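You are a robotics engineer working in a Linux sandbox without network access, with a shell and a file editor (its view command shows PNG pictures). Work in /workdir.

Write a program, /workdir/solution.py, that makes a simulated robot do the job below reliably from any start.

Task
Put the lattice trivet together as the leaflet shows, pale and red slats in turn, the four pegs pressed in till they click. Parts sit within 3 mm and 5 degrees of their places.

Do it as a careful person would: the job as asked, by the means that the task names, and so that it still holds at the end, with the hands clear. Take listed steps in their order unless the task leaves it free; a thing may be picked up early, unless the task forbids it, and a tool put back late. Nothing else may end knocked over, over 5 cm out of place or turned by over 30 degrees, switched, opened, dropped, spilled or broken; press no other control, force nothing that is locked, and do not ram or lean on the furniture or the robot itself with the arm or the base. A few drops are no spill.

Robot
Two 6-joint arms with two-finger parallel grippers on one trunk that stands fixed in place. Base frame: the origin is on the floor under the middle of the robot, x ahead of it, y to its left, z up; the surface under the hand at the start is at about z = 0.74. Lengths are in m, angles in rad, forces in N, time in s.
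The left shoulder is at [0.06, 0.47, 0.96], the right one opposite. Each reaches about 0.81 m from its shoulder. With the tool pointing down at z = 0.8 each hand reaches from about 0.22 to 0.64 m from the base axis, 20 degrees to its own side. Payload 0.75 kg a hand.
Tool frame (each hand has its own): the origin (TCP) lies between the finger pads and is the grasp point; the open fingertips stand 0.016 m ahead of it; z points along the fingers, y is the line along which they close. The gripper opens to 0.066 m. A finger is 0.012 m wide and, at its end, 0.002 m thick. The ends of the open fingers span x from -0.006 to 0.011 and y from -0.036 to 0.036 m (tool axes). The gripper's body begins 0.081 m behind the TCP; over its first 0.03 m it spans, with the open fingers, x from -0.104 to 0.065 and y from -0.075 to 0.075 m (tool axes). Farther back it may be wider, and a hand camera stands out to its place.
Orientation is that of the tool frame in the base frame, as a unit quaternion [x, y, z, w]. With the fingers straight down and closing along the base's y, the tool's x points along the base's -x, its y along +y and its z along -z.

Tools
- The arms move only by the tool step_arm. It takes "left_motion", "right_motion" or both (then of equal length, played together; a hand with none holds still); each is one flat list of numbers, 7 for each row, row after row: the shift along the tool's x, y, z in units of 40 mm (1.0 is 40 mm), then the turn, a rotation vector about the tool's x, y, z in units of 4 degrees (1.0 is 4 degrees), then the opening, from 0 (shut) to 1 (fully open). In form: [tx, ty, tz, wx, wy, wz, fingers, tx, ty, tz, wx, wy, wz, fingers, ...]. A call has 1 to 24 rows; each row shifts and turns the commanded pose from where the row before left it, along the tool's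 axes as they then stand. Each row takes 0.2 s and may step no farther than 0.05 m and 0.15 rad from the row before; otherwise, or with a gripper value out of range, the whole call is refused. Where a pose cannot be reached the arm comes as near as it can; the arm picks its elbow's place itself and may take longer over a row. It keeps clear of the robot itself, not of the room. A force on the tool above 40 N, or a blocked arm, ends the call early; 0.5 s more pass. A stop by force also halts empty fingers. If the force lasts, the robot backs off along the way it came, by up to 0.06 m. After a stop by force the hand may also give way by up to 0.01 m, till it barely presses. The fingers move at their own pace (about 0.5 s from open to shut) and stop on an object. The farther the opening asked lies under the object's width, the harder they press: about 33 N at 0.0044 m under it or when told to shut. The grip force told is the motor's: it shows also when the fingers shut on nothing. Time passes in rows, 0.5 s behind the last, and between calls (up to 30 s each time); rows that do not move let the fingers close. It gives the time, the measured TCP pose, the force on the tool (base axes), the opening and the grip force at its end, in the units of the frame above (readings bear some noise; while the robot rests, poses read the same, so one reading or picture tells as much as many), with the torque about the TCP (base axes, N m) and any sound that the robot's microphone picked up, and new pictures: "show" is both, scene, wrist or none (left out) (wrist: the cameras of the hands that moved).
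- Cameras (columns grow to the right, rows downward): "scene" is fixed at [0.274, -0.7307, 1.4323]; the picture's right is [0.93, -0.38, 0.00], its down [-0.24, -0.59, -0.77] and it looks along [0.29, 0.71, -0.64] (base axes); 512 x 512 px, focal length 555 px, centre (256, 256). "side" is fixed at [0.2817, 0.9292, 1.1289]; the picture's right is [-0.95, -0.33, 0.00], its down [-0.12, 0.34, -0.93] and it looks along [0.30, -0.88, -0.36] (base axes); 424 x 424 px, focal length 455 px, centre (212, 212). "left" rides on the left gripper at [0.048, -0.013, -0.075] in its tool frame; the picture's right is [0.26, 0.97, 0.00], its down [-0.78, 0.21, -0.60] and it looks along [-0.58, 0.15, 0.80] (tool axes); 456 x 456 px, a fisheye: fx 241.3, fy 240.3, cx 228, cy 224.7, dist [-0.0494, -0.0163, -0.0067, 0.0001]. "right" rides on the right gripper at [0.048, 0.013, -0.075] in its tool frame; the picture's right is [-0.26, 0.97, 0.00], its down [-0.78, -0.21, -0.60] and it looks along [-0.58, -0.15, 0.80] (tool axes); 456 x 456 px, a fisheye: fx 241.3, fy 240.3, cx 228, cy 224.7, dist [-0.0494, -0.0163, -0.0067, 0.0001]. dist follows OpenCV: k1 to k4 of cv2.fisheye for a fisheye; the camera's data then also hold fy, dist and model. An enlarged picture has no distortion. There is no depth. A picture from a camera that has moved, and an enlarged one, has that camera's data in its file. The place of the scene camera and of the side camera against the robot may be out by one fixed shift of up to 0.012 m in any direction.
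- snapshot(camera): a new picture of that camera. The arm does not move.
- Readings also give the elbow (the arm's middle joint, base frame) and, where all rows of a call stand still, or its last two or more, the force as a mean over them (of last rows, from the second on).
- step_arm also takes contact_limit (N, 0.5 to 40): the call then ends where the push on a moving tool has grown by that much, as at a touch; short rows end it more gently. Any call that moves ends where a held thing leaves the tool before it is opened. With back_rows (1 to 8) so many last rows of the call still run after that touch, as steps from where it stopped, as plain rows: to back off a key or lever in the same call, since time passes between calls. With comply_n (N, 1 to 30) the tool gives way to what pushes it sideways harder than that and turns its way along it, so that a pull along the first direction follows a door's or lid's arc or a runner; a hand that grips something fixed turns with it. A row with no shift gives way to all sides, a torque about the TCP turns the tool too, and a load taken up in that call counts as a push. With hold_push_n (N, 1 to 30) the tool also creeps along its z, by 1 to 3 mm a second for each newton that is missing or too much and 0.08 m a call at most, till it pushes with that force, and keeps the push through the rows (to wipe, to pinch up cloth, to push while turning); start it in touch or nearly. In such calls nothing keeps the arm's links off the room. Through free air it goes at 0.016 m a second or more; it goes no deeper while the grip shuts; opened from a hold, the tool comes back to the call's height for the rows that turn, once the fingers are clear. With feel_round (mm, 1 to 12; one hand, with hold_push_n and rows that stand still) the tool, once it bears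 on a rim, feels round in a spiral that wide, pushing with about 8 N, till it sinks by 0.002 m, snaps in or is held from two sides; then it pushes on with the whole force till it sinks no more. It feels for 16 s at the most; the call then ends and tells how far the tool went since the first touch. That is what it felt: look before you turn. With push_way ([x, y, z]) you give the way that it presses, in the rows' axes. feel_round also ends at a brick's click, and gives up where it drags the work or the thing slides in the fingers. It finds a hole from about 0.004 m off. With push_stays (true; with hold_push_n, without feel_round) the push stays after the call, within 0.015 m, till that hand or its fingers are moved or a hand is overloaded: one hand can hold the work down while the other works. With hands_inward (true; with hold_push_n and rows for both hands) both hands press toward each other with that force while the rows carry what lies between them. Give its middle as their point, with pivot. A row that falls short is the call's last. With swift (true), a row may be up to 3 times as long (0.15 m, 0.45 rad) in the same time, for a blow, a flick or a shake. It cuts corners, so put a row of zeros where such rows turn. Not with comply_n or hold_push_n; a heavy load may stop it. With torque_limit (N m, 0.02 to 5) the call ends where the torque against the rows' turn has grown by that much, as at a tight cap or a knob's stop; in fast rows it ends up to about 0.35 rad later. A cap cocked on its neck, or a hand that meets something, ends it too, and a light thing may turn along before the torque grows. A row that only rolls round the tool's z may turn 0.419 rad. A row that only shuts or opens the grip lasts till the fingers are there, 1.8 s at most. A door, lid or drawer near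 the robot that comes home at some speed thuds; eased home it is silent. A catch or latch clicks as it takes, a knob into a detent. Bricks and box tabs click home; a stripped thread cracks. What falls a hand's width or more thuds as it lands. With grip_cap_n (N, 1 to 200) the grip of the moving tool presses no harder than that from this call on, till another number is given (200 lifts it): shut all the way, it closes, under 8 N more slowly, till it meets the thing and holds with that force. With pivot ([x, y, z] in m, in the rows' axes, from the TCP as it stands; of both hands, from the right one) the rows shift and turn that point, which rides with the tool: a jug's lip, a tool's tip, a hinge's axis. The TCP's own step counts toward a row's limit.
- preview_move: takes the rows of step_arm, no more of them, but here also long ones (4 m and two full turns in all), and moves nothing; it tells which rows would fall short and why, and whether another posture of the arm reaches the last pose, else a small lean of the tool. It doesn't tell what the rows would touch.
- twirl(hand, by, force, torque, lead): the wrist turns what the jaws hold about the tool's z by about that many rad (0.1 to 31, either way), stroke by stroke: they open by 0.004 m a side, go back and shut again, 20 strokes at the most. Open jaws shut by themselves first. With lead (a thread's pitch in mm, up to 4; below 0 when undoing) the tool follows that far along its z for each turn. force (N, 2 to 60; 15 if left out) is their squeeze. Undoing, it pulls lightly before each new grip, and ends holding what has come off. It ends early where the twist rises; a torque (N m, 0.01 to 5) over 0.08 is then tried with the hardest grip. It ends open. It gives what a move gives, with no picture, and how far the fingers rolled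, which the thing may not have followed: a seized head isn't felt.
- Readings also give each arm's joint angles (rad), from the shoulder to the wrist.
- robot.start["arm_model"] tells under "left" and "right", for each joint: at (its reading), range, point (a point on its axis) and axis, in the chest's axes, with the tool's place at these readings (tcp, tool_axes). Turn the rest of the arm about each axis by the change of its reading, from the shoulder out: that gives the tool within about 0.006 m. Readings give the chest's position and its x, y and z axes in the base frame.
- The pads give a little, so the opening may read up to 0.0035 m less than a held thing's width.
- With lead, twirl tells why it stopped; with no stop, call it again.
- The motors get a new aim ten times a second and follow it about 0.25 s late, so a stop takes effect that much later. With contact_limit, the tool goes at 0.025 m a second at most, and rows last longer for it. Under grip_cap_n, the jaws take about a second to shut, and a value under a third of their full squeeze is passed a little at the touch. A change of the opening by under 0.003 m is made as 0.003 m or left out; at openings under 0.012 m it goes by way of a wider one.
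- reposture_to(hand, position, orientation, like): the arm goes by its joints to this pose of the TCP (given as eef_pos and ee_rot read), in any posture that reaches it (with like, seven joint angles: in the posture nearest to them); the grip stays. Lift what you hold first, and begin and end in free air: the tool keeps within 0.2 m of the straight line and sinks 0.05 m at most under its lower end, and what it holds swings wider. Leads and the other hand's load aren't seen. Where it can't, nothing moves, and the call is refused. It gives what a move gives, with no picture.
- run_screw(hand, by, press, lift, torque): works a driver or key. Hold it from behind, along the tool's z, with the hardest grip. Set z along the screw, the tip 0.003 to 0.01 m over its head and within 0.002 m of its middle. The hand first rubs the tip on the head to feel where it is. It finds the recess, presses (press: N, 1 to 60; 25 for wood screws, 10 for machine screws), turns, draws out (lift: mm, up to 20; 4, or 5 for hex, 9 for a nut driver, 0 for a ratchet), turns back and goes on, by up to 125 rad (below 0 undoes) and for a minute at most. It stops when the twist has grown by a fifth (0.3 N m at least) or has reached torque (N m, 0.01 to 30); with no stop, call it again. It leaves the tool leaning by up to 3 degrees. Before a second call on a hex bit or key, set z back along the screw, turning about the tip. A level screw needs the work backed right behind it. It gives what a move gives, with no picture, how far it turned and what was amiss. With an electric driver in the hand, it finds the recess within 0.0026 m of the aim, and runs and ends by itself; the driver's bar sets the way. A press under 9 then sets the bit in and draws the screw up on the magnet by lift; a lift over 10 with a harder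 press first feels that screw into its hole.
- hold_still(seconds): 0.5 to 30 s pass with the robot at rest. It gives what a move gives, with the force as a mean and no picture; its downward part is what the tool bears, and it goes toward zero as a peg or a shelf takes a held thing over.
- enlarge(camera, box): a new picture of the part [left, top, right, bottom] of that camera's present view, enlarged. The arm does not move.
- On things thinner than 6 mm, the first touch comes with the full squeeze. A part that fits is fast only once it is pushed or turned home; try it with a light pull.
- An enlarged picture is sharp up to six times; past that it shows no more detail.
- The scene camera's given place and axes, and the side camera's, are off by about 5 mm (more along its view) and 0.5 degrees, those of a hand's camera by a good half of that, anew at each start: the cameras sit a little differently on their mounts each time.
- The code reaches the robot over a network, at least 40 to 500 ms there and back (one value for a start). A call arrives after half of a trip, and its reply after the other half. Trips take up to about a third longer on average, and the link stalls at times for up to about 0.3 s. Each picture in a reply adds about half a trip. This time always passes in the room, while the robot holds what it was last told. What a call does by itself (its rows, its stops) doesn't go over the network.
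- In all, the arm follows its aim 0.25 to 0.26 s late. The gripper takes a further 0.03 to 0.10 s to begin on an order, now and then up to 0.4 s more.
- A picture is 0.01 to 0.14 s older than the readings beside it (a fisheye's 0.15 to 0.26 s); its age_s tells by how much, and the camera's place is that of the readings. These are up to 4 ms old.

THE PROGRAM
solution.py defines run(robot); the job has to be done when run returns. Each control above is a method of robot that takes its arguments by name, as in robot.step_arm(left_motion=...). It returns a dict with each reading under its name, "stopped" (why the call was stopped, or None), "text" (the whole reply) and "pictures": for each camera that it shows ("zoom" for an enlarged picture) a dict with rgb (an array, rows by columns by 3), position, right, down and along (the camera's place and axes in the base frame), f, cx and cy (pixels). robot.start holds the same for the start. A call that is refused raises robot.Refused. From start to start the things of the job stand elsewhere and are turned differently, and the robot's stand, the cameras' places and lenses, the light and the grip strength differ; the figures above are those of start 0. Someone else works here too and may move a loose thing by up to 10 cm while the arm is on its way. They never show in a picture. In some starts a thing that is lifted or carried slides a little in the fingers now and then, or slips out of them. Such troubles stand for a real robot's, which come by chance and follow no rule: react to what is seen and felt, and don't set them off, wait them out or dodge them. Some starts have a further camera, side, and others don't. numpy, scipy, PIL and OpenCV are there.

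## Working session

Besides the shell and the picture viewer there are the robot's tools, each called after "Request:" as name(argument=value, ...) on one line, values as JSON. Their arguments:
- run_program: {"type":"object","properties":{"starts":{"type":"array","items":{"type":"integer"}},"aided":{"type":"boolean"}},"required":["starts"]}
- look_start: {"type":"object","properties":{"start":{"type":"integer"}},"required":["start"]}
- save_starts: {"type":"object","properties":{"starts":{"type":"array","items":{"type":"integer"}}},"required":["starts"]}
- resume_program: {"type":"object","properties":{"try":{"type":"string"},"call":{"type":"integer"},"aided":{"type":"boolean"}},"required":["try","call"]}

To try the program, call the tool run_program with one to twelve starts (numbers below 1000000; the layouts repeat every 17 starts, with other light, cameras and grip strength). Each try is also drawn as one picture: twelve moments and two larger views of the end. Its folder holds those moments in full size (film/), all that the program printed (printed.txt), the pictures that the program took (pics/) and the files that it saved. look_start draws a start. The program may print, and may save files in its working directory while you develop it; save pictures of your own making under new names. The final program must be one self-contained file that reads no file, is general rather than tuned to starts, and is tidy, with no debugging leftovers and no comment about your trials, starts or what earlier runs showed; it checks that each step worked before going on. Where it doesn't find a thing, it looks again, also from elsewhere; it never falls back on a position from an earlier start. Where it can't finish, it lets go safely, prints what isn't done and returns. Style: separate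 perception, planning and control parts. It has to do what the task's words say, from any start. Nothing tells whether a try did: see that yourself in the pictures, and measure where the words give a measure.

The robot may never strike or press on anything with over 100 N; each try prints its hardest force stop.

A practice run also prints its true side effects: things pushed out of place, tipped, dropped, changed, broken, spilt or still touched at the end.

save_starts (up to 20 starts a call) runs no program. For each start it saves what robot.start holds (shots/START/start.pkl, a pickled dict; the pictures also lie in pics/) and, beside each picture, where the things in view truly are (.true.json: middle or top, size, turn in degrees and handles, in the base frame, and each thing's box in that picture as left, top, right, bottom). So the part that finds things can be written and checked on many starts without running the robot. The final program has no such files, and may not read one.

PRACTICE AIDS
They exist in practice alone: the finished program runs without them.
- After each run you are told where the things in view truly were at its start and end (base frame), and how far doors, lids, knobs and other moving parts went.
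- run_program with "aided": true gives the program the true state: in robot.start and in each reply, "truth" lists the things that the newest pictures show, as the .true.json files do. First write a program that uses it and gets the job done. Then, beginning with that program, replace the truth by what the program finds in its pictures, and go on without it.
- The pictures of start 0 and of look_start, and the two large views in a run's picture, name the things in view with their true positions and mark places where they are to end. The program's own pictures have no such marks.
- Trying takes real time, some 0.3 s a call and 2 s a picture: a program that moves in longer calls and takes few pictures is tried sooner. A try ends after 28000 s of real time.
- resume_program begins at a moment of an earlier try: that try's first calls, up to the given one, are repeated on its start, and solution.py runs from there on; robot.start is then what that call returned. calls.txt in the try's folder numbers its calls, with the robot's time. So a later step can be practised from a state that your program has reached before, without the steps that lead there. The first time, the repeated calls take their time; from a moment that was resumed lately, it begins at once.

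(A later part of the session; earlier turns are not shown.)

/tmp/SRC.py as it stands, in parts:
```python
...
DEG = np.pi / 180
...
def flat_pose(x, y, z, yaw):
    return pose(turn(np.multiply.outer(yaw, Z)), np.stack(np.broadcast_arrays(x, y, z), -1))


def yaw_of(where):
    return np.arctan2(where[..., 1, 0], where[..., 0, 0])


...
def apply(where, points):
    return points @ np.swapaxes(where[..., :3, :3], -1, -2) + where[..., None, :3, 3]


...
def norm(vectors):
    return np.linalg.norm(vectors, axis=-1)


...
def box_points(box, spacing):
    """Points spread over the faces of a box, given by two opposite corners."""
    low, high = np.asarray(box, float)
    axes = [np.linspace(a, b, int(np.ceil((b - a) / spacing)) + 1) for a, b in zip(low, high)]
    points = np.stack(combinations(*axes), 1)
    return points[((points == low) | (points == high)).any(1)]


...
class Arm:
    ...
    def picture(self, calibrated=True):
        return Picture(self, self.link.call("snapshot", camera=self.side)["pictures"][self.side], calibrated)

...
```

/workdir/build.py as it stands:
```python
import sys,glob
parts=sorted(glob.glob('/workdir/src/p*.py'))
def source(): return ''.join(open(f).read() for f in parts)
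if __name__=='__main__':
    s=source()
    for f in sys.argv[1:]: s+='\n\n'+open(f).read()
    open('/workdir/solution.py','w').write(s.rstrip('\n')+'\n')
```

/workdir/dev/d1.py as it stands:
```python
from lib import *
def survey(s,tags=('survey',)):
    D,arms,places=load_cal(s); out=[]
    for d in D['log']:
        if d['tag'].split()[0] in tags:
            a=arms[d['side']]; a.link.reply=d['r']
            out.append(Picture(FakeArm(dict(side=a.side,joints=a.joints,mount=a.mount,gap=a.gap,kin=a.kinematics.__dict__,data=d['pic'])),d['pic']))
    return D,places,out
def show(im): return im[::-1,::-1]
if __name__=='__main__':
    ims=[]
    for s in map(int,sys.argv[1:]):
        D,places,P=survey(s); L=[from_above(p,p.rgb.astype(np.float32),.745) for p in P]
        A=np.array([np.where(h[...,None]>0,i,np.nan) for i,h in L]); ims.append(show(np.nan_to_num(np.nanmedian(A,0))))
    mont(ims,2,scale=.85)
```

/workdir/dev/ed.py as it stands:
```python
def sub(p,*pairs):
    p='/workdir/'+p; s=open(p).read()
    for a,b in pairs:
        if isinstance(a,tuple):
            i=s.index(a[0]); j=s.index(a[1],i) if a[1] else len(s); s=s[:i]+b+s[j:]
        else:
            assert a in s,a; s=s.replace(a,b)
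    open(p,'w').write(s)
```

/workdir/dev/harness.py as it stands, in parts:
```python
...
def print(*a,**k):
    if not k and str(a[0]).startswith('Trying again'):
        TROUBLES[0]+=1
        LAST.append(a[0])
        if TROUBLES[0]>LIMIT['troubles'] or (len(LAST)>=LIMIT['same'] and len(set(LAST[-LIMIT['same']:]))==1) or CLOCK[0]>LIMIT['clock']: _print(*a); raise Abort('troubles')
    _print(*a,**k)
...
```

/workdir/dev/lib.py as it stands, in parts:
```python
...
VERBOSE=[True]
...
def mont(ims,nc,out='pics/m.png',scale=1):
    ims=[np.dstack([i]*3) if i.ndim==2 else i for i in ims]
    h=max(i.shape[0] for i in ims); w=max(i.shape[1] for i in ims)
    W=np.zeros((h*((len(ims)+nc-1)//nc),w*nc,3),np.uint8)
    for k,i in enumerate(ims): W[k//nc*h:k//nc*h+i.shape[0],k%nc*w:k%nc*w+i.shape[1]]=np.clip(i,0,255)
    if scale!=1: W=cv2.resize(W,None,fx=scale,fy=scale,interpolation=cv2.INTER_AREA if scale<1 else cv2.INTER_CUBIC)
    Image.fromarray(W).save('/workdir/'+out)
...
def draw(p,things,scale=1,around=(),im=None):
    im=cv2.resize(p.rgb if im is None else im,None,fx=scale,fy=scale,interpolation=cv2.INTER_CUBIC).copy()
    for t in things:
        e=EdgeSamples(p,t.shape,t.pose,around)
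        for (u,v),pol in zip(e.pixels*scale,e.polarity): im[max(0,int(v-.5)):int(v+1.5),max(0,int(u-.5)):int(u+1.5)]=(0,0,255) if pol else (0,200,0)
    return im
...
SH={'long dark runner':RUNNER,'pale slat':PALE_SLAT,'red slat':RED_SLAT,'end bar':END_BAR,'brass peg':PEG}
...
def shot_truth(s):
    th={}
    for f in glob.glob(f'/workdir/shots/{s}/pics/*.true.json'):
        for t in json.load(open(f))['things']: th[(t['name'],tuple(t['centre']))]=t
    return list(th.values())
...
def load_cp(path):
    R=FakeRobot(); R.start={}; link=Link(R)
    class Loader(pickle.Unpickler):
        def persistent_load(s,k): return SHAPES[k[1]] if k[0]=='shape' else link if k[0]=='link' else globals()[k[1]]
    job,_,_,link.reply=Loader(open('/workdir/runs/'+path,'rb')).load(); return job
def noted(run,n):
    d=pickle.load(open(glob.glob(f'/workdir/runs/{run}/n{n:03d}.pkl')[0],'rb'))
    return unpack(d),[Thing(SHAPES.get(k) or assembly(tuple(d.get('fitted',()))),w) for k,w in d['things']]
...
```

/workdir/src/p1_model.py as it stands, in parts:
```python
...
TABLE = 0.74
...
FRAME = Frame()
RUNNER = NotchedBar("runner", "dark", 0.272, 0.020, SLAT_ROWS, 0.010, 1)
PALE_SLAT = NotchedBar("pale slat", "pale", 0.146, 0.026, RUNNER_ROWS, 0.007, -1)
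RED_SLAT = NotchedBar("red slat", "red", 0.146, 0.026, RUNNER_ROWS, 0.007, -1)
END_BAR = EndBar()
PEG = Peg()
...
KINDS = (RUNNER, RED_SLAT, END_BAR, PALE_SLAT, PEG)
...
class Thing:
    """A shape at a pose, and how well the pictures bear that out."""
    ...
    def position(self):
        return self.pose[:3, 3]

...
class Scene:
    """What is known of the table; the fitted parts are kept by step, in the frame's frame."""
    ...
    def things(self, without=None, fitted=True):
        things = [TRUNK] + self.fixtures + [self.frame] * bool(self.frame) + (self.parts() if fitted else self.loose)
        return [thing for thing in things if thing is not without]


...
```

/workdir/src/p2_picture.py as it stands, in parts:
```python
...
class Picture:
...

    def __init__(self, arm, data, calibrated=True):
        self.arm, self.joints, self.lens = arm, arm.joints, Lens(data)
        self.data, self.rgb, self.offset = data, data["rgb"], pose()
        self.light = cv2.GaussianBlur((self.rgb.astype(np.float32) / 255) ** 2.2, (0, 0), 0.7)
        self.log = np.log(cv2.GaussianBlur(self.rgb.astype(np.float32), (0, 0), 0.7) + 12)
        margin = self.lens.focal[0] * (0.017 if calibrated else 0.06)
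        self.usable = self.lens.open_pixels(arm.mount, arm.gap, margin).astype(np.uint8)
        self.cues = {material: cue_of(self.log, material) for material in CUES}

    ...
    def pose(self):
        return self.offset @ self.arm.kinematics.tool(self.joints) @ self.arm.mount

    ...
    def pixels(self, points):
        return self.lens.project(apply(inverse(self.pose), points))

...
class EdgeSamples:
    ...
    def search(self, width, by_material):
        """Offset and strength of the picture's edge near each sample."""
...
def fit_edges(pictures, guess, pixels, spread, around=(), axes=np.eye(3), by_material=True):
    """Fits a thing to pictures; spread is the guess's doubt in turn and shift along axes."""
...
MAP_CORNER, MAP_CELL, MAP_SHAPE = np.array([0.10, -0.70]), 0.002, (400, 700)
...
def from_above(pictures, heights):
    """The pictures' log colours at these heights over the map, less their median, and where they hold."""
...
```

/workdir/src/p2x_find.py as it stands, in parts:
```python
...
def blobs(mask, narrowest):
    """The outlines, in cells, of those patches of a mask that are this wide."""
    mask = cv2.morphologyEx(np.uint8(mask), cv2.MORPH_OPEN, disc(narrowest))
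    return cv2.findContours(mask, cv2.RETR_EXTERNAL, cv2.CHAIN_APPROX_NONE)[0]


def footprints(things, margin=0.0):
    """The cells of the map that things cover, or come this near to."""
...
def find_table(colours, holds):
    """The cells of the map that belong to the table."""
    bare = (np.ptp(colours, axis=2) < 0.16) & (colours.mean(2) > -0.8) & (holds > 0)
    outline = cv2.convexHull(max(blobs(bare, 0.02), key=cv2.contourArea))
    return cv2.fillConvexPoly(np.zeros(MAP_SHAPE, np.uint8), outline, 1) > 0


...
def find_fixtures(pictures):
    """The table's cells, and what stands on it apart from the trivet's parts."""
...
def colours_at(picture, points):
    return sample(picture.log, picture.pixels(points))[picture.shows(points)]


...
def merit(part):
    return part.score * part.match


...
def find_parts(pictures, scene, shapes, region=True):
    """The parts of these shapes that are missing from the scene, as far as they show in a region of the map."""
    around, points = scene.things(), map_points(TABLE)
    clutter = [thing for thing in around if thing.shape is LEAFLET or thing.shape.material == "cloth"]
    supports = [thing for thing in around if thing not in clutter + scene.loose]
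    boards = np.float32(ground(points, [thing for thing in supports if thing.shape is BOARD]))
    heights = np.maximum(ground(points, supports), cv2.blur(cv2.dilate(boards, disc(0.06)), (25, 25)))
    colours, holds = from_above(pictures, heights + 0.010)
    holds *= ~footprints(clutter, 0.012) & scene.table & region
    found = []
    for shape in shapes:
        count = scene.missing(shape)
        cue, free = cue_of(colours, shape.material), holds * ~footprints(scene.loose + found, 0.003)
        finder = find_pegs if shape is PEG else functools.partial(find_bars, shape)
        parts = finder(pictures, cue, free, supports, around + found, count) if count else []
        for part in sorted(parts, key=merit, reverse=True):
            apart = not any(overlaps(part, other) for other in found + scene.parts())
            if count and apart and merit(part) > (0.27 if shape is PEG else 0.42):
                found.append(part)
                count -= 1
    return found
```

```bash
cd /workdir/dev; cat > f1.py <<'E'
from lib import *
import re
def survey_pics(run,k=0):
    L=[l for l in open(f'/workdir/runs/{run}/notes.txt') if '] survey' in l]
    n=int(re.search(r'\[n(\d+)\]',L[k]).group(1))
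    out=[]
    for i in range(n,n-12,-1):
        p,_=noted(run,i); out.append(p)
    return out[::-1]
def first_cp(run):
    return min(glob.glob(f'/workdir/runs/{run}/cp_*.pkl'),key=lambda f:int(re.search(r'cp_(\d+)',f).group(1))).split('runs/')[1]
if __name__=='__main__':
    ims=[]
    for s in sys.argv[1:]:
        run=f'039_start{s}'; P=survey_pics(run); job=load_cp(first_cp(run)); sc=job.scene
        c,h=from_above(P,TABLE+0.012)
        im=np.clip(np.exp(c)*130*h[...,None],0,255).astype(np.uint8).copy()
        for t in sc.things():
            for b in (t.shape.boxes if t.shape.material=='cloth' else [None]):
                pts=t.points if b is None else apply(t.pose,box_points(b,1))
                cc=(pts[:,1::-1]-MAP_CORNER[::-1])/MAP_CELL
                cv2.polylines(im,[cv2.convexHull(np.round(cc).astype(np.int32))],True,(0,255,255))
        ims.append(im[::-1,::-1][:330])
    mont(ims,2)
E
python3 f1.py 5 9 13 1
```

```text
(no output)
```

View /workdir/pics/m.png

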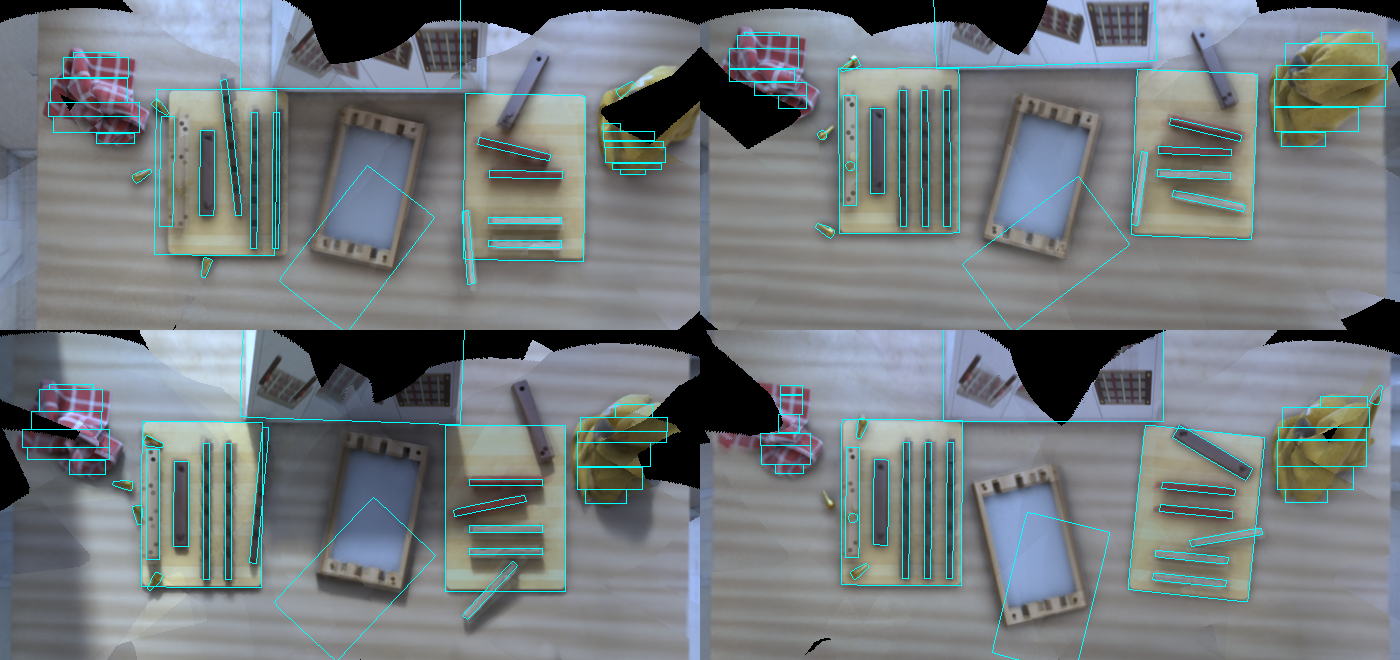

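```bash
cd /workdir/dev; cat truth.py | head -40; cat d5.py; python3 - <<'E'
from lib import *
for t in shot_truth(5)[:30]: print({k:v for k,v in t.items() if k not in('box','handles')})
E
```

```text
SH={'long dark runner':RUNNER,'pale slat':PALE_SLAT,'red slat':RED_SLAT,'end bar':END_BAR,'brass peg':PEG}
def truth_scene(truth):
    sc=Scene(); sc.fixtures=[]; xs=map_points(0)
    for t in truth:
        n=t['name']; c=np.array(t['centre']) if 'centre' in t else None
        if n=='trivet frame': sc.frame=Thing(FRAME,flat_pose(*c[:2],.765,t['yaw']*DEG))
        elif 'board' in n:
            w=flat_pose(*c[:2],.74,t['yaw']*DEG+np.pi/2); sc.fixtures.append(blk('board',w,(.33,.24,.01)))
            if 'runner' in n: sc.fixtures.append(blk('holder',w@shift([-.005,.098,.01]),(.2,.03,.028))); bx=c[0]; mid=c[1]-.297
            else: bx=c[0]; mid=c[1]+.297
        elif n in SH:
            sh=SH[n]; yaw=t['yaw']*DEG+(np.pi/2 if n=='end bar' else 0); w=flat_pose(*c,yaw)
            if sh is PEG: w=w@spin(Y,t['tilt']*DEG)@shift([0,0,.0125])
            elif t['tilt']>60: w=w@spin(X,t['tilt']*DEG)
            sc.loose.append(Thing(sh,w))
    names=[t['name'] for t in truth]
    if 'runner board' not in names:
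        w=flat_pose(bx,mid+.297,.74,0); sc.fixtures+=[blk('board',w,(.33,.24,.01)),blk('holder',w@shift([-.005,.098,.01]),(.2,.03,.028))]
    if 'slat board' not in names: sc.fixtures.append(blk('board',flat_pose(bx,mid-.297,.74,0),(.33,.24,.01)))
    sc.fixtures+=[blk('leaflet',flat_pose(bx+.265,mid,.74,0),(.193,.42,.265)),blk('cloth',flat_pose(.695,.567,.74,0),(.17,.175,.035)),blk('cloth',flat_pose(.675,-.545,.74,0),(.17,.17,.07))]
    sc.table=(xs[...,0]>bx-.33)&(np.abs(xs[...,1])<.62)
    return sc
def blk(n,w,size): return Thing(block(n,*size),w)
from d1 import *
VERBOSE[0]=False
WANT={RUNNER:3,RED_SLAT:2,END_BAR:2,PALE_SLAT:3,PEG:4}
def scene10(s,tags=('survey',)):
    D,places,P=survey(s,tags); sc=Scene(); sc.table,sc.fixtures=find_fixtures(P); sc.frame=Thing(FRAME,places[max(places)])
    for p in P: p.arm.table_colour=table_colour([q for q in P if q.arm.side==p.arm.side],sc.frame)
    return D,P,sc
def centre(f): return f.position-(.0125*f.pose[:3,2] if f.shape is PEG else 0)
def report(s,D,sc,F):
    T=list({(t['name'],tuple(t['centre'])):t for t in D['truth'] if t['name'] in SH}.values()); used=set(); out=[]
    for t in T:
        c=[f for f in F if f.shape is SH[t['name']] and norm(centre(f)-t['centre'])<.02]
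        if not c: out.append(f"MISS {t['name']} {t['centre']} {t['tilt']}"); continue
        f=max(c,key=merit); used|={id(x) for x in c}; tilt=np.arccos(f.pose[2,2])/DEG
        if f.shape is END_BAR: tilt=min(tilt,180-tilt)
        e=(centre(f)-t['centre'])*1000
        out.append(f"{f.shape.name[:3]}{f.score*100:.0f}/{f.match*100:.0f}"+(f" z{e[2]:.0f}" if abs(e[2])>2 else '')+(f" xy{norm(e[:2]):.0f}" if norm(e[:2])>9 else '')+(f" T{tilt:.0f}/{t['tilt']}" if abs(tilt-t['tilt'])>4 else ''))
    print(s,'; '.join(out)); print('     false',' '.join(f"{f.shape.name[:3]}{f.score*100:.0f}/{f.match*100:.0f}@{f.position[0]*100:.0f},{f.position[1]*100:.0f}" for f in sorted(F,key=merit)[::-1] if id(f) not in used and merit(f)>.12),flush=True)
if __name__=='__main__':
    for s in list(map(int,sys.argv[1:])) or S10:
        D,P,sc=scene10(s); t0=time.time(); F=find_parts(P,sc,KINDS); report(s,D,sc,F)
{'name': 'trivet frame', 'centre': [0.523, -0.034, 0.752], 'size': [0.29, 0.17, 0.025], 'yaw': 168.0, 'tilt': 0, 'foot_top_z': [0.74, 0.765]}
{'name': 'long dark runner', 'centre': [0.535, 0.151, 0.76], 'size': [0.272, 0.012, 0.02], 'yaw': 0.0, 'tilt': 0, 'foot_top_z': [0.75, 0.77]}
{'name': 'long dark runner', 'centre': [0.535, 0.195, 0.76], 'size': [0.272, 0.012, 0.02], 'yaw': 0.0, 'tilt': 0, 'foot_top_z': [0.75, 0.77]}
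{'name': 'long dark runner', 'centre': [0.601, 0.241, 0.76], 'size': [0.272, 0.012, 0.02], 'yaw': -173.0, 'tilt': 0, 'foot_top_z': [0.75, 0.77]}
{'name': 'pale slat', 'centre': [0.415, -0.347, 0.763], 'size': [0.146, 0.012, 0.026], 'yaw': -90.0, 'tilt': 0, 'foot_top_z': [0.75, 0.776]}
{'name': 'red slat', 'centre': [0.553, -0.347, 0.763], 'size': [0.146, 0.012, 0.026], 'yaw': -90.0, 'tilt': 0, 'foot_top_z': [0.75, 0.776]}
{'name': 'pale slat', 'centre': [0.461, -0.347, 0.763], 'size': [0.146, 0.012, 0.026], 'yaw': -90.0, 'tilt': 0, 'foot_top_z': [0.75, 0.776]}
{'name': 'red slat', 'centre': [0.603, -0.324, 0.763], 'size': [0.146, 0.012, 0.026], 'yaw': 77.0, 'tilt': 0, 'foot_top_z': [0.75, 0.776]}
{'name': 'pale slat', 'centre': [0.406, -0.234, 0.763], 'size': [0.146, 0.012, 0.026], 'yaw': 5.0, 'tilt': 0, 'foot_top_z': [0.75, 0.776]}
{'name': 'end bar', 'centre': [0.55, 0.289, 0.756], 'size': [0.028, 0.17, 0.012], 'yaw': -90.0, 'tilt': 0, 'foot_top_z': [0.75, 0.762]}
{'name': 'end bar', 'centre': [0.722, -0.342, 0.755], 'size': [0.028, 0.17, 0.012], 'yaw': 65.0, 'tilt': 6, 'foot_top_z': [0.74, 0.771]}
{'name': 'brass peg', 'centre': [0.359, 0.291, 0.747], 'size': [0.018, 0.018, 0.037], 'yaw': 166.0, 'tilt': 78, 'foot_top_z': [0.735, 0.76]}
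{'name': 'brass peg', 'centre': [0.52, 0.345, 0.77], 'size': [0.018, 0.018, 0.037], 'yaw': 90.0, 'tilt': 0, 'foot_top_z': [0.752, 0.789]}
{'name': 'brass peg', 'centre': [0.546, 0.42, 0.747], 'size': [0.018, 0.018, 0.037], 'yaw': -60.0, 'tilt': 78, 'foot_top_z': [0.735, 0.76]}
{'name': 'brass peg', 'centre': [0.681, 0.382, 0.748], 'size': [0.018, 0.018, 0.037], 'yaw': 166.0, 'tilt': 82, 'foot_top_z': [0.734, 0.761]}
{'name': 'runner board', 'centre': [0.55, 0.247, 0.759], 'size': [0.24, 0.33, 0.038], 'yaw': -90.0, 'tilt': 0, 'foot_top_z': [0.74, 0.778]}
```

```bash
cd /workdir/dev; python3 -c "
from lib import *
import os
print([s for s in range(17) if os.path.exists(f'/workdir/shots/{s}')])"
cat > f2.py <<'E'
from f1 import *
VERBOSE[0]=False
S39=[1,2,3,4,5,6,8,9,10,11,13,14]
def centre(f): return f.position-(.0125*f.pose[:3,2] if f.shape is PEG else 0)
def truths(s): return [t for t in shot_truth(s%17) if t['name'] in SH]
def report(s,F,off=None):
    T=truths(s); used=set(); out=[]
    for t in T:
        c=[f for f in F if f.shape is SH[t['name']] and norm(centre(f)-t['centre'])<.024]
        if not c: out.append(f"MISS {t['name']} {t['centre']} {t['tilt']}"); continue
        f=max(c,key=merit); used|={id(x) for x in c}; tilt=np.arccos(f.pose[2,2])/DEG
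        if f.shape is END_BAR: tilt=min(tilt,180-tilt)
        e=(centre(f)-t['centre'])*1000
        bad=''
        if f.shape is PEG and 60<t['tilt']<120 and 'axis' in t: pass
        out.append(f"{f.shape.name[:3]}{merit(f)*100:.0f}"+(f" z{e[2]:.0f}" if abs(e[2])>3 else '')+(f" T{tilt:.0f}/{t['tilt']}" if abs(tilt-t['tilt'])>6 else ''))
    fa=' '.join(f"{f.shape.name[:3]}{merit(f)*100:.0f}@{f.position[0]*100:.0f},{f.position[1]*100:.0f}" for f in sorted(F,key=merit)[::-1] if id(f) not in used)
    print(s,'; '.join(out),'  FALSE '+fa if fa else '',flush=True)
def scene39(s,k=0,run='039'):
    run=f'{run}_start{s}'; P=survey_pics(run,k); sc=Scene(); sc.table,sc.fixtures=find_fixtures(survey_pics(run,0) if k else P)
    L=[l for l in open(f'/workdir/runs/{run}/notes.txt') if 'calibrated' in l][0]
    x,y,z,yaw=map(float,re.findall(r'-?\d+\.?\d*',L.split(']')[-2]+' '+L.split(']')[-1]))
    sc.frame=Thing(FRAME,flat_pose(x/1000,y/1000,z/1000,yaw*DEG)); return P,sc
if __name__=='__main__':
    for s in list(map(int,sys.argv[1:])) or S39:
        P,sc=scene39(s); t0=time.time(); F=find_parts(P,sc,KINDS); report(s,F)
E
grep calibrated ../runs/039_start5/notes.txt | head -2; time python3 f2.py 5
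```

```text
[0, 1, 2, 3, 4, 5, 6, 7, 8, 9, 10, 11, 12, 13, 14, 15, 16]
#38  calibrated [9 9 9 9 9 9 9 9 9 9] [0, 0, 0, 0, 0, 0, 0, 0, 0, 0] [523.3 -38.4 765. ] -12.680
#197  calibrated [9 9 9 9 9 9 9 9 9 9 9 9 9 9 9 9] [0, 0, 0, 0, 0, 0, 0, 0, 0, 0, 1, 1, 1, 1, 1, 1] [400.6 -14.7 765. ] -37.386
5 run65; run66; run69; pal73; red75; pal70; red56; MISS pale slat [0.406, -0.234, 0.763] 0; end61; MISS end bar [0.722, -0.342, 0.755] 6; peg56; MISS brass peg [0.52, 0.345, 0.77] 0; peg37; peg41   FALSE peg46@71,-54
real	0m32.064s
user	0m32.036s
sys	0m0.252s
```

```bash
cd /workdir/dev; cat > f3.py <<'E'
from f2 import *
s=int(sys.argv[1]); shape={'e':END_BAR,'p':PALE_SLAT,'g':PEG,'r':RUNNER,'d':RED_SLAT}[sys.argv[2]]; spot=np.array(list(map(float,sys.argv[3:5])))
P,sc=scene39(s)
_fl=fit_loose; ims=[]
def fit_loose(pictures,guess,around):
    part=_fl(pictures,guess,around)
    if norm(part.position[:2]-spot)<.04:
        raw=fit_edges(pictures, guess, 5, (.03, .03, .06, 0.006, 0.006, 0.003), around)
        core = apply(part.pose, np.outer(np.linspace(-0.4, 0.4, 9) * part.shape.size[0], X))
        colours = np.vstack([colours_at(picture, core) - picture.arm.table_colour for picture in pictures]); r,g,b=np.median(colours,0)
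        print(guess.position*1000,round(yaw_of(guess.pose)/DEG),'->',part.position*1000,round(np.arccos(part.pose[2,2])/DEG),'score',round(raw.score,2),round(part.score,2),'match',round(part.match,2),'tint',np.array([r-g,g-b,(r+g+b)/3]),len(pictures))
        ims.append((merit(raw),[ (p,part) for p in pictures]))
    return part
import lib; lib.fit_loose=fit_loose
_fo=find_outline
def fo(*a):
    r=_fo(*a); print('outline',np.array(r)); return r
lib.find_outline=fo
F=find_parts(P,sc,[shape]); report(s,F)
if ims:
    out=[]
    for p,part in max(ims,key=lambda x:x[0])[1]:
        im=draw(p,[part],4); u,v=(p.pixels(part.position[None])[0]*4).astype(int); u=np.clip(u,250,1570); v=np.clip(v,250,1570); out.append(im[v-250:v+250,u-250:u+250])
    mont(out,3)
E
(python3 f3.py 9 e .763 -.334 > /tmp/a.txt; cp ../pics/m.png ../pics/m1.png) ; python3 f3.py 13 e .719 -.363 > /tmp/b.txt; cut -c1-200 /tmp/a.txt /tmp/b.txt | grep -v MISS; python3 -c "
from lib import *
mont([np.array(Image.open('../pics/m1.png')),np.array(Image.open('../pics/m.png'))],1,scale=.7)"
```

```text
outline [[ 0.6   0.34  0.  ]
 [ 0.53  0.29  0.  ]
 [ 0.63  0.29  0.  ]
 [ 0.64 -0.31  1.38]
 [ 0.59 -0.29  1.51]]
outline [[0.55 0.34 0.  ]
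 [0.49 0.29 0.  ]
 [0.48 0.24 0.  ]
 [0.59 0.29 0.  ]
 [0.58 0.24 0.  ]]
```

View /workdir/pics/m.png

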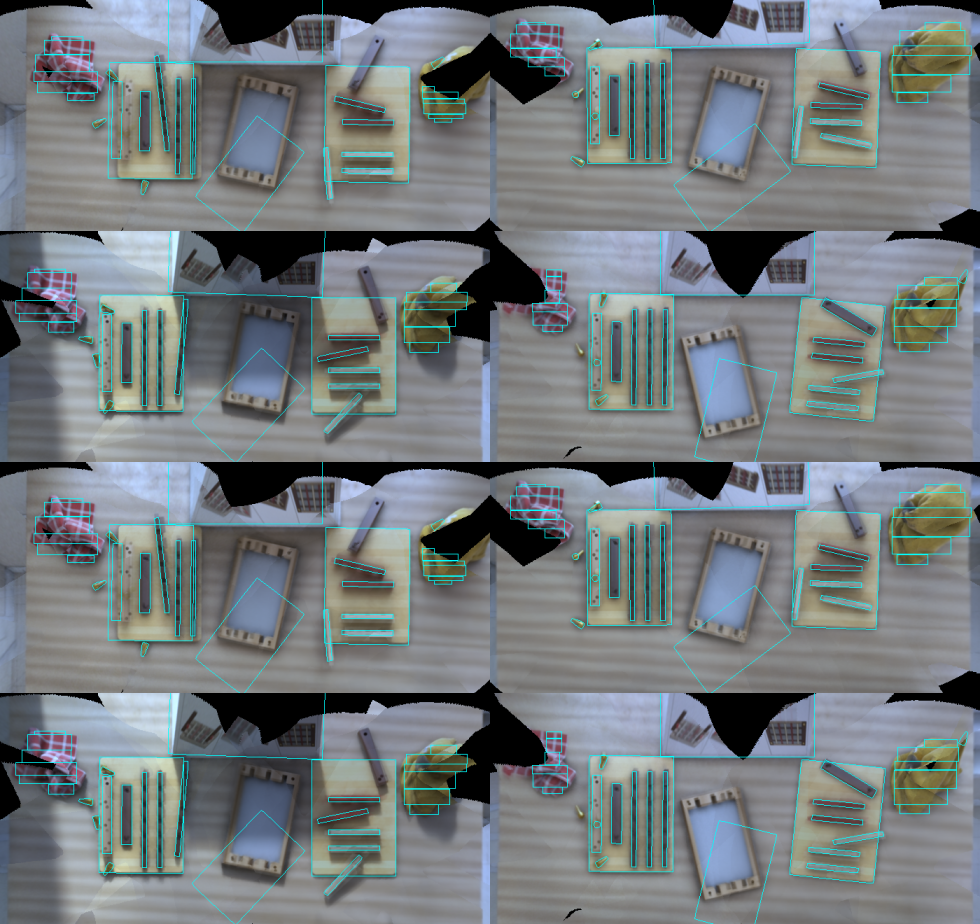

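```bash
cd /workdir/dev; cat > f4.py <<'E'
from f2 import *
ims=[]
_fo=find_outline
def fo(cue,holds,rect,border,yaws,least,count,apart):
    r=_fo(cue,holds,rect,border,yaws,least,count,apart)
    if SHOW[0]:
        im=np.dstack([np.clip(100+cue*400,0,255)]*3)*np.dstack([holds*.6+.4,holds,holds]); im=im.astype(np.uint8).copy()
        for x,y,yaw in r: cv2.circle(im,(int((y+.7)/.002),int((x-.1)/.002)),3,(0,255,0),-1)
        ims.append(im[::-1,::-1][:300])
    return r
SHOW=[0]; find_outline=fo
import lib; lib.find_outline=fo
for s,shape in ((9,END_BAR),(13,END_BAR),(5,PALE_SLAT),(13,PALE_SLAT)):
    SHOW[0]=0; P,sc=scene39(s); sc.loose=find_parts(P,sc,[RUNNER,RED_SLAT]); SHOW[0]=1
    find_parts(P,sc,[shape])
mont(ims,2)
E
python3 f4.py
```

```text
(no output)
```

View /workdir/pics/m.png

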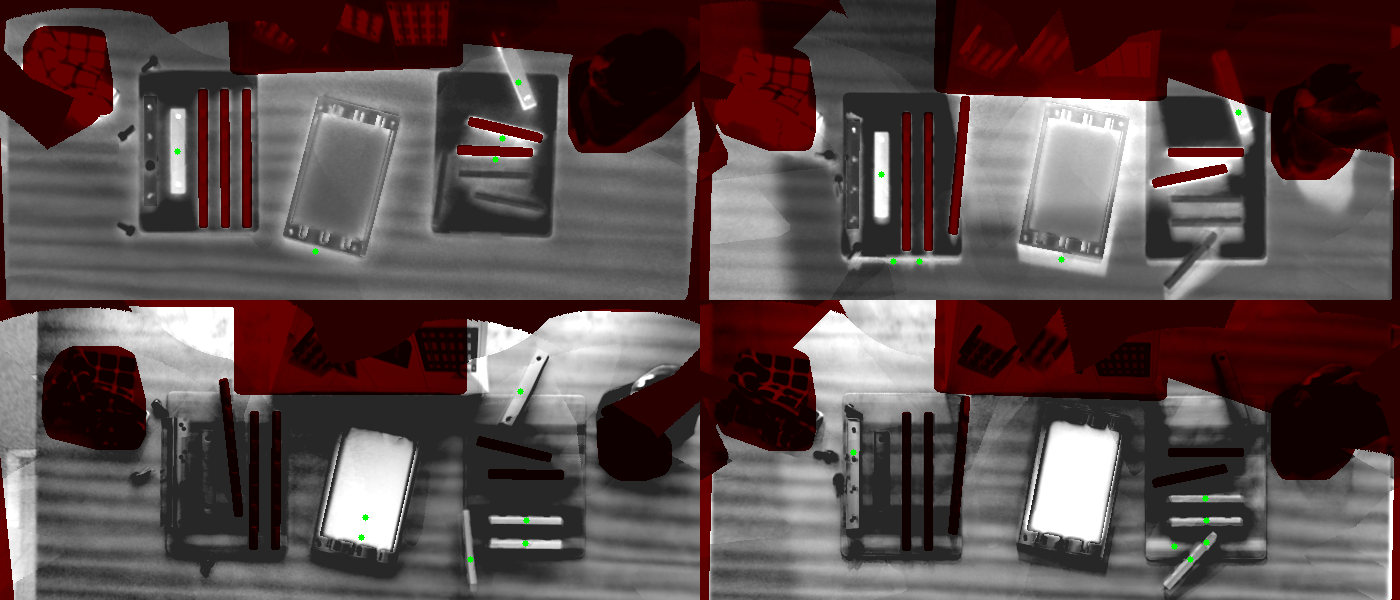

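```bash
cd /workdir/dev; python3 - <<'E'
from ed import sub
sub('src/p2x_find.py',('''    outline = cv2.convexHull(max(blobs(bare, 0.02), key=cv2.contourArea))
''','''    outline = cv2.convexHull(max(blobs(bare, 0.02), key=cv2.contourArea))
'''),("holds *= ~footprints(clutter, 0.012) & scene.table & region","holds *= ~footprints(clutter, 0.012) & region"))
E
sed -i 's/^P,sc=scene39(s)$/P,sc=scene39(s); sc.loose=find_parts(P,sc,[k for k in (RUNNER,RED_SLAT) if k is not shape])/' f3.py
(python3 f3.py 5 p .406 -.234 > /tmp/a.txt; cp ../pics/m.png ../pics/m1.png) ; python3 f3.py 13 p .381 -.28 > /tmp/b.txt;cp ../pics/m.png ../pics/m2.png;  python3 f3.py 10 p .552 -.187 > /tmp/c.txt; cut -c1-200 /tmp/a.txt /tmp/c.txt| grep  -- '->' ; python3 -c "
from lib import *
mont([np.array(Image.open('../pics/m1.png')),np.array(Image.open('../pics/m.png'))],1,scale=.7)"
```

```text
[ 381.94 -239.61  762.47] 6 -> [ 390.41 -240.28  761.94] 8 score 0.61 0.61 match 0.44 tint [-0.09 -0.02  0.49] 3
[ 393.81 -237.82  762.47] 6 -> [ 404.83 -238.91  762.  ] 7 score 0.69 0.69 match 0.57 tint [-0.09 -0.02  0.48] 3
[ 393.64 -243.92  755.53] 4 -> [ 403.93 -240.58  751.37] 90 score 0.16 0.16 match 0.31 tint [-0.09 -0.02  0.46] 3
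[ 383.76 -245.48  755.53] 9 -> [ 388.18 -240.8   755.29] 90 score 0.18 0.17 match 0.34 tint [-0.09 -0.01  0.4 ] 3
[ 383.92 -239.31  762.47] 6 -> [ 385.46 -239.98  766.93] 172 score 0.54 0.54 match 0.46 tint [-0.09 -0.02  0.48] 3
[ 390.15 -240.4   762.47] 6 -> [ 392.47 -239.64  765.7 ] 170 score 0.59 0.55 match 0.46 tint [-0.1  -0.02  0.49] 3
[ 376.45 -250.59  755.53] 6 -> [ 382.43 -248.03  764.36] 94 score 0.28 0.27 match 0.32 tint [-0.01  0.11  0.14] 3
[ 373.89 -247.03  755.53] 13 -> [ 382.38 -248.32  755.18] 89 score 0.19 0.18 match 0.27 tint [-0.07 -0.    0.28] 3
```

View /workdir/pics/m.png

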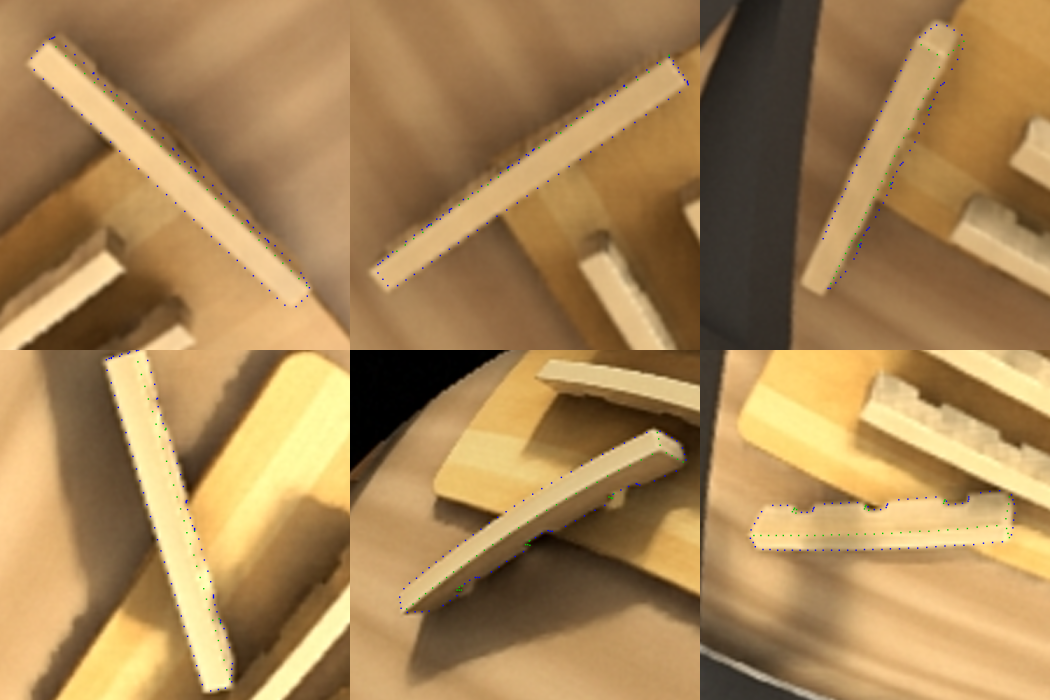

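```bash
cd /workdir; F='reply|survey|  ease|push|align|\] over |hole |calibrated'; sed -n '/^#85[0-9]/,$p' runs/039_start3/notes.txt | grep -v -E "$F" | cut -c1-210 | head -50; echo; sed -n '/^#72[0-9]/,$p' runs/039_start5/notes.txt | grep -E "PICK|pick|close_on|gap|TROUBLE|search" | cut -c1-210 | uniq -s 12 | head -40
```

```text
#851 [n190] frame 0.680 0.566 [-3.3 -6.2 -4.  -0.  -0.7  0.8]
#851  press left 0.353
#854  touch [-0.6 -0.4 11. ] [ 1.5 -5.6  3.3]
#863  == checkpoint [13] clock 1871 cpu 158
#901  found [('peg', 726, 392, 750, 73, 0.52)]
#909 [n203] search [726.1 392.1 760. ] 0.045 []
#909 [n204] search [726.1 392.1 760. ] 0.045 []
#947  found [('peg', 724, 391, 742, 166, 0.38)]
#955 [n217] search [724.8 391.5 760. ] 0.045 []
#955 [n218] search [724.8 391.5 760. ] 0.045 []
#996  found [('peg', 720, 395, 749, 67, 0.69)]
#1003 [n231] search [720.2 395.6 760. ] 0.045 [('peg', array([724., 391., 738.]), 175, 0.63, 0.57)]
#1003 [n232] search [720.2 395.6 760. ] 0.045 [('peg', array([724., 391., 738.]), 175, 0.63, 0.57)]
#1003  TROUBLE no peg can be made out 
#1003  drags 0.228 0 False
#1003  == checkpoint [13] clock 2122 cpu 174
#1003  PICK peg left [724.3 390.9 738.2] 0.846 0.008 0.008 33.334 [12.5 -0.  26.3]
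#1007 [n233] pick peg 0.357 0.269 0.671 [ -1.2 -17.6  -0.2  -8.4   2.3   0. ]
#1007  TROUBLE the peg is not where it was 
#1013 [n234] search [724.3 390.9 760. ] 0.050 [('peg', array([726., 391., 740.]), 178, 0.57, 0.55)]
#1013 [n235] search [724.3 390.9 760. ] 0.050 [('peg', array([726., 391., 740.]), 178, 0.57, 0.55)]
#1013  drags 0.228 0 False
#1013  == checkpoint [13] clock 2145 cpu 176
#1013  PICK peg left [725.7 391.5 739.6] 0.979 0.008 0.008 37.476 [14.3 -0.  25.2]
#1017 [n236] pick peg 0.432 0.349 0.599 [ 53.2 -21.5  31.2  -4.   -0.8  -1.2]
#1017  TROUBLE the peg is not where it was 
#1024 [n237] search [725.7 391.5 760. ] 0.050 []
#1024 [n238] search [725.7 391.5 760. ] 0.050 []
#1031 [n239] search [725.7 391.5 760. ] 0.140 [('peg', array([726., 392., 743.]), 171, 0.58, 0.52)]
#1031 [n240] search [725.7 391.5 760. ] 0.140 [('peg', array([726., 392., 743.]), 171, 0.58, 0.52)]
#1031  drags 0.228 0 False
#1031  == checkpoint [13] clock 2185 cpu 180
#1037 [n241] search [725.6 392.  760. ] 0.045 [('peg', array([726., 391., 739.]), 178, 0.57, 0.54)]
#1037 [n242] search [725.6 392.  760. ] 0.045 [('peg', array([726., 391., 739.]), 178, 0.57, 0.54)]
#1037  PICK peg left [725.8 391.2 738.7] 1.274 0.008 0.008 31.885 [-7.5 -0.  26.3]
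#1040 [n243] pick peg 0.591 0.520 0.661 [-17.8 -13.4  -6.2  -3.6   0.9  -0.7]
#1043  close_on [-0.2 -3.4 -1.6  0.  -0.  -0.6] None
#1044  gap 0.018
#1047  TROUBLE the fingers missed their hold 
#1054 [n244] search [725.8 391.2 760. ] 0.050 [('peg', array([724., 391., 742.]), 170, 0.57, 0.55)]
#1054 [n245] search [725.8 391.2 760. ] 0.050 [('peg', array([724., 391., 742.]), 170, 0.57, 0.55)]
#1054  drags 0.228 0 False
#1054  == checkpoint [13] clock 2229 cpu 183
#1054  PICK peg left [723.8 391.1 741.8] 0.676 0.008 0.008 35.565 [14.3 -0.  25.2]
#1057 [n246] pick peg 0.264 0.332 0.704 [  7.1 -25.   44.2  -8.5  -3.5  -1.6]
#1057  TROUBLE the peg is not where it was 

#724 [n164] search [542.8 425.1 760. ] 0.045 [('peg', array([544., 426., 752.]), 75, 0.57, 0.71)]
#724  PICK peg left [544.1 426.  751.6] 0.246 0.018 0.018 15.741 [ 2.5 -0.   9. ]
#727 [n166] pick peg 0.410 0.585 0.827 [ 1.9 17.5 -0.4  0.9  0.3 -0.1]
#727  TROUBLE the peg is not where it was 
#733 [n167] search [544.1 426.  760. ] 0.050 [('peg', array([544., 426., 751.]), 72, 0.62, 0.65)]
#733  PICK peg left [544.3 426.1 751.5] 0.096 0.018 0.018 18.454 [ 2.5 -0.   9. ]
#736 [n169] pick peg 0.748 0.777 0.753 [-51.5  60.7  14.5  -0.1   1.1  -0.1]
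#739  close_on [ 1.  -1.4  0.2  0.6 -0.9 -0.4] None
#740  gap 0.017
#793 [n180] search [375.  284.8 760. ] 0.045 [('peg', array([372., 284., 749.]), 70, 0.56, 0.58)]
#793  PICK peg left [371.5 284.1 748.7] 0.375 0.018 0.018 10.885 [ 2.5 -0.   9. ]
#796 [n182] pick peg 0.559 0.533 0.675 [119.6  10.1 -38.5   0.4   0.2  -1.1]
#799  close_on [ -4.8  -2.1   0.4   0.3   3.3 -12. ] stopped in row 8 (left hand): the force on the tool changed by as much as was asked; the commanded pose now lies on the row's line, as far along as the tool 
#802  TROUBLE the fingers missed their hold 
#808 [n183] search [371.5 284.1 760. ] 0.050 [('peg', array([374., 283., 748.]), 73, 0.46, 0.61)]
#808  PICK peg left [374.1 282.6 747.7] 1.066 0.018 0.018 43.852 [ 2.5 -0.  13. ]
#811 [n185] pick peg 0.587 0.637 0.769 [-102.6    4.9   27.2   -0.9   -0.8   -2. ]
#814  close_on [10.3 -4.9 11.6 -0.8 -1.5 -9.8] stopped in row 10 (left hand): the force on the tool changed by as much as was asked; the commanded pose now lies on the row's line, as far along as the tool got
#817  TROUBLE the fingers missed their hold 
#823 [n186] search [374.1 282.6 760. ] 0.050 [('peg', array([376., 283., 746.]), 74, 0.48, 0.62)]
#823  PICK peg left [375.5 282.7 746.3] 1.068 0.018 0.018 44.032 [ 2.5 -0.  13. ]
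#826 [n188] pick peg 0.489 0.594 0.652 [-117.3    5.2   30.8   -0.6   -0.2   -1.4]
#829  close_on [-4.3 -2.2 -1.5 -0.9  0.8 -8.7] stopped in row 10 (left hand): the force on the tool changed by as much as was asked; the commanded pose now lies on the row's line, as far along as the tool got
#832  TROUBLE the fingers missed their hold 
```

```bash
cd /workdir/dev; cat > nz.py <<'E'
from lib import *
ims=[]; half=int([a[1:] for a in sys.argv if a.startswith('=')][0]) if any(a.startswith('=') for a in sys.argv) else 50
for a in sys.argv[1:]:
    if a.startswith('='): continue
    if '_' in a: run=a; continue
    raw=a.endswith('r'); n=int(a.rstrip('r')); p,T=noted(run,n)
    k=330//(2*half)+1; im=draw(p,[] if raw else T,k)
    c=p.pixels(T[0].position[None])[0] if T else np.array([228,228]); u,v=(np.clip(c,half,456-half)*k).astype(int); h=half*k
    im=cv2.resize(im[v-h:v+h,u-h:u+h],(300,300),interpolation=cv2.INTER_AREA); cv2.putText(im,run.split('start')[1]+':'+str(n),(5,20),0,.6,(255,255,255),2); ims.append(im)
mont(ims,min(4,len(ims)))
E
python3 nz.py =60 039_start3 231 232 233 243 039_start5 180 181 182 185
```

```text
(no output)
```

View /workdir/pics/m.png

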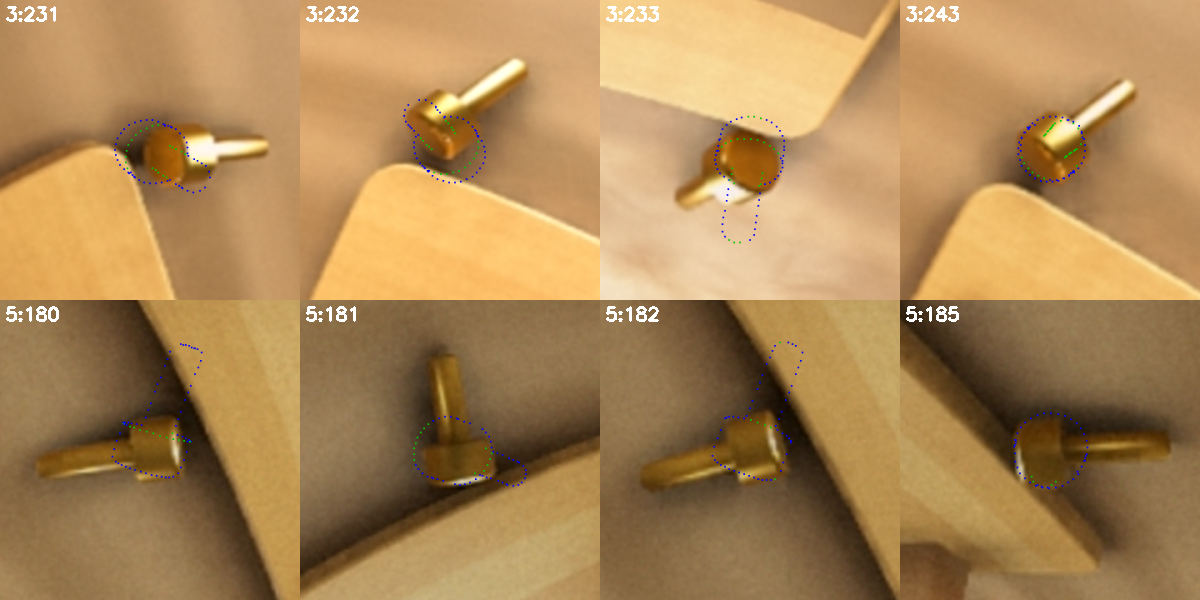

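```bash
cd /workdir; F='reply|survey|  ease|push|align|\] over |hole |calibrated|load|closely|search|drags|stage'; sed -n '/^#84[0-9]/,/^#91[0-9]/p' runs/039_start4/notes.txt | grep -v -E "$F" | cut -c1-150 | head -50; for s in 4 8; do echo == $s; grep -E "seat (8|9) " runs/039_start$s/notes.txt | cut -c1-150 | uniq -s 12; done
```

```text
#841  aim [ 0.4 -2.6  4. ] [ 0.  -0.5] [ 0.1 -2.8 -1.4]
#845  aim [ 0.3 -0.4  6.5] [-0.1 -0.5] [ 0.1 -2.8 -1.2]
#850  bar [-0.9  1.2 -6.4] [-5.9  5.3  2.9]
#851  frame 0 [-0.1 -0.3  5.8] [-7.8  9.2  8.4]
#853  frame 0.001 [-0.1 -1.7  4.2] [ 7.2 -7.3 -6.3]
#855  frame 0.002 [-0.1 -1.7  3.8] [ 7.5 -7.5 -6.4]
#865  aim [ 1.2 -4.6  6.5] [-0.6  0.4] [ 0.2 -3.7 -1.3]
#871  aim [-1.  -1.1  7.4] [-0.3  0.5] [ 0.  -3.8 -1.2]
#875  bar [-1.2 -0.5 -6.1] [-6.4  6.2  3.9]
#876  frame 0 [-0.1 -2.9  6.9] [-6.7  5.6  7.5]
#878  frame 0.001 [-0.5 -2.5  6.6] [ 5.5 -6.7 -4.8]
#880  frame 0.002 [-0.6 -3.   6.5] [ 6.7 -8.2 -4.2]
#887  aim [ 1.2 -3.4  5.6] [ 0.5 -0.1] [ 1.  -3.4 -1.6]
#893  aim [-0.7  0.3  4.8] [0.6 0. ] [ 0.7 -3.3 -1.5]
#898  bar [-0.4  1.2 -6.2] [-6.1  5.6  4.6]
#899  frame 0 [ 1.6  0.1 11.5] [-11.   11.6  13.8]
#901  frame 0.001 [ 1.9 -1.3 11.9] [ 8.4 -7.9 -2.5]
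#903  frame 0.002 [ 2.7 -1.9 12. ] [ 7.6 -7.2 -1.8]
#907  fit peg 13 inf left 76.233
#907  TROUBLE the peg does not go into its place 
#921  == checkpoint [13] clock 1971 cpu 157
#921  PICK peg left [420.2 261.3 760.4] 0.326 0.018 0.018 34.176 [ 2.5 -0.   9. ]
#924 [n208] pick peg 0.975 0.932 0.805 [-11.   14.9   2.3   0.1   0.1   0.3]
#927  close_on [ 6.5 -8.7  0.7 -0.7 -0.5 -0.8] None
#928  gap 0.016
#931  fit peg 13 0.214 left 44.080
#935 [n213] frame 0.512 0.125 [  1.1   0.4 -13.4  -1.5   1.6   0.7]
#943  aim [-4.4  1.1  2.7] [ 0.5 -0.3] [-2.3 -0.1 -0.4]
#948  aim [ 0.8 -0.1  6. ] [ 1.  -0.3] [-1.8 -0.4 -0.4]
#953  bar [ 0.8 -0.6 -6.7] [ 0.8 -3.1  2.1]
#954  frame 0 [ 0.7 -1.7  5.3] [-5.4  6.8  5.9]
#956  frame 0.001 [ 1.7 -3.8  5.1] [ 8.3 -8.7 -3.4]
#959  frame 0.002 [ 1.4 -2.5  5.5] [ 6.7 -7.2 -4.9]
#969  aim [-2.5  2.5  4.6] [1.5 0.2] [-3.3  3.3 -0.7]
#972  aim [ 0.6 -0.2  5.7] [1.3 0.2] [-3.   3.  -0.6]
#977  bar [-0.3 -0.5 -2.7] [-5.1  6.1  1.8]
#986  aim [-2.6  3.6  4.2] [0.6 0.7] [-3.   3.1 -0.9]
#992  aim [-1.4  0.2  6.1] [0.6 0.6] [-3.6  3.3 -0.7]
#997  bar [ -0.9   0.9 -10.3] [ 1.6 -0.9  2.5]
#998  frame 0 [-0.5 -0.8  5.1] [-7.5  8.9  7.1]
#1000  frame 0.001 [ 0.3 -2.4  5.3] [ 6.5 -7.1 -3.8]
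#1003  frame 0.002 [ 0.4 -3.   5.2] [ 8.7 -9.  -2. ]
#1007  fit peg 13 0.248 left 45.566
#1012 [n234] frame 0.551 0.112 [ 0.1  0.6 14.5 -1.7  0.3 -1.5]
#1020  aim [-3.3 10.1  3.8] [ 0.1 -0.2] [-3.7  9.2 -2. ]
#1026  aim [-2.6 -1.1  6.9] [ 0.7 -0. ] [-4.1  9.2 -1.6]
#1029  aim [0.5 0.6 6.3] [ 0.1 -0.2] [-4.1  9.  -1.9]
#1031  bar [-0.8 -0.1 -6.7] [0.  0.5 1.8]
#1032  frame 0 [ 0.4 -2.4  5.3] [-5.5  8.   5.3]
#1034  frame 0.001 [ 1.  -3.6  5.9] [ 5.1 -9.9 -3.1]
== 4
#460 [n094] seat 8 0.723 0.659 [53.6 -3.3  6.9  0.3 -1.1 -1.2]
#530 [n110] seat 9 0.666 0.691 [23.9 -3.5  1.8  0.1  0.5 -0.5]
#592 [n123] seat 8 0.645 0.578 [48.3  4.5 12.7 -0.2 -0.6 -0.8]
#759 [n163] seat 9 0.708 0.609 [ 14.5 -10.3   5.6  -0.5  -0.   -0.9]
== 8
#470 [n095] seat 9 0.684 0.730 [-49.1   5.8  11.7   0.2   0.1  -0.5]
#499 [n102] seat 8 0.635 0.688 [-20.1  -1.9  -6.3   1.1  -0.5  -0.1]
#555 [n115] seat 9 0.608 0.757 [-22.8  -5.5   5.7   1.1   0.4  -1.4]
```

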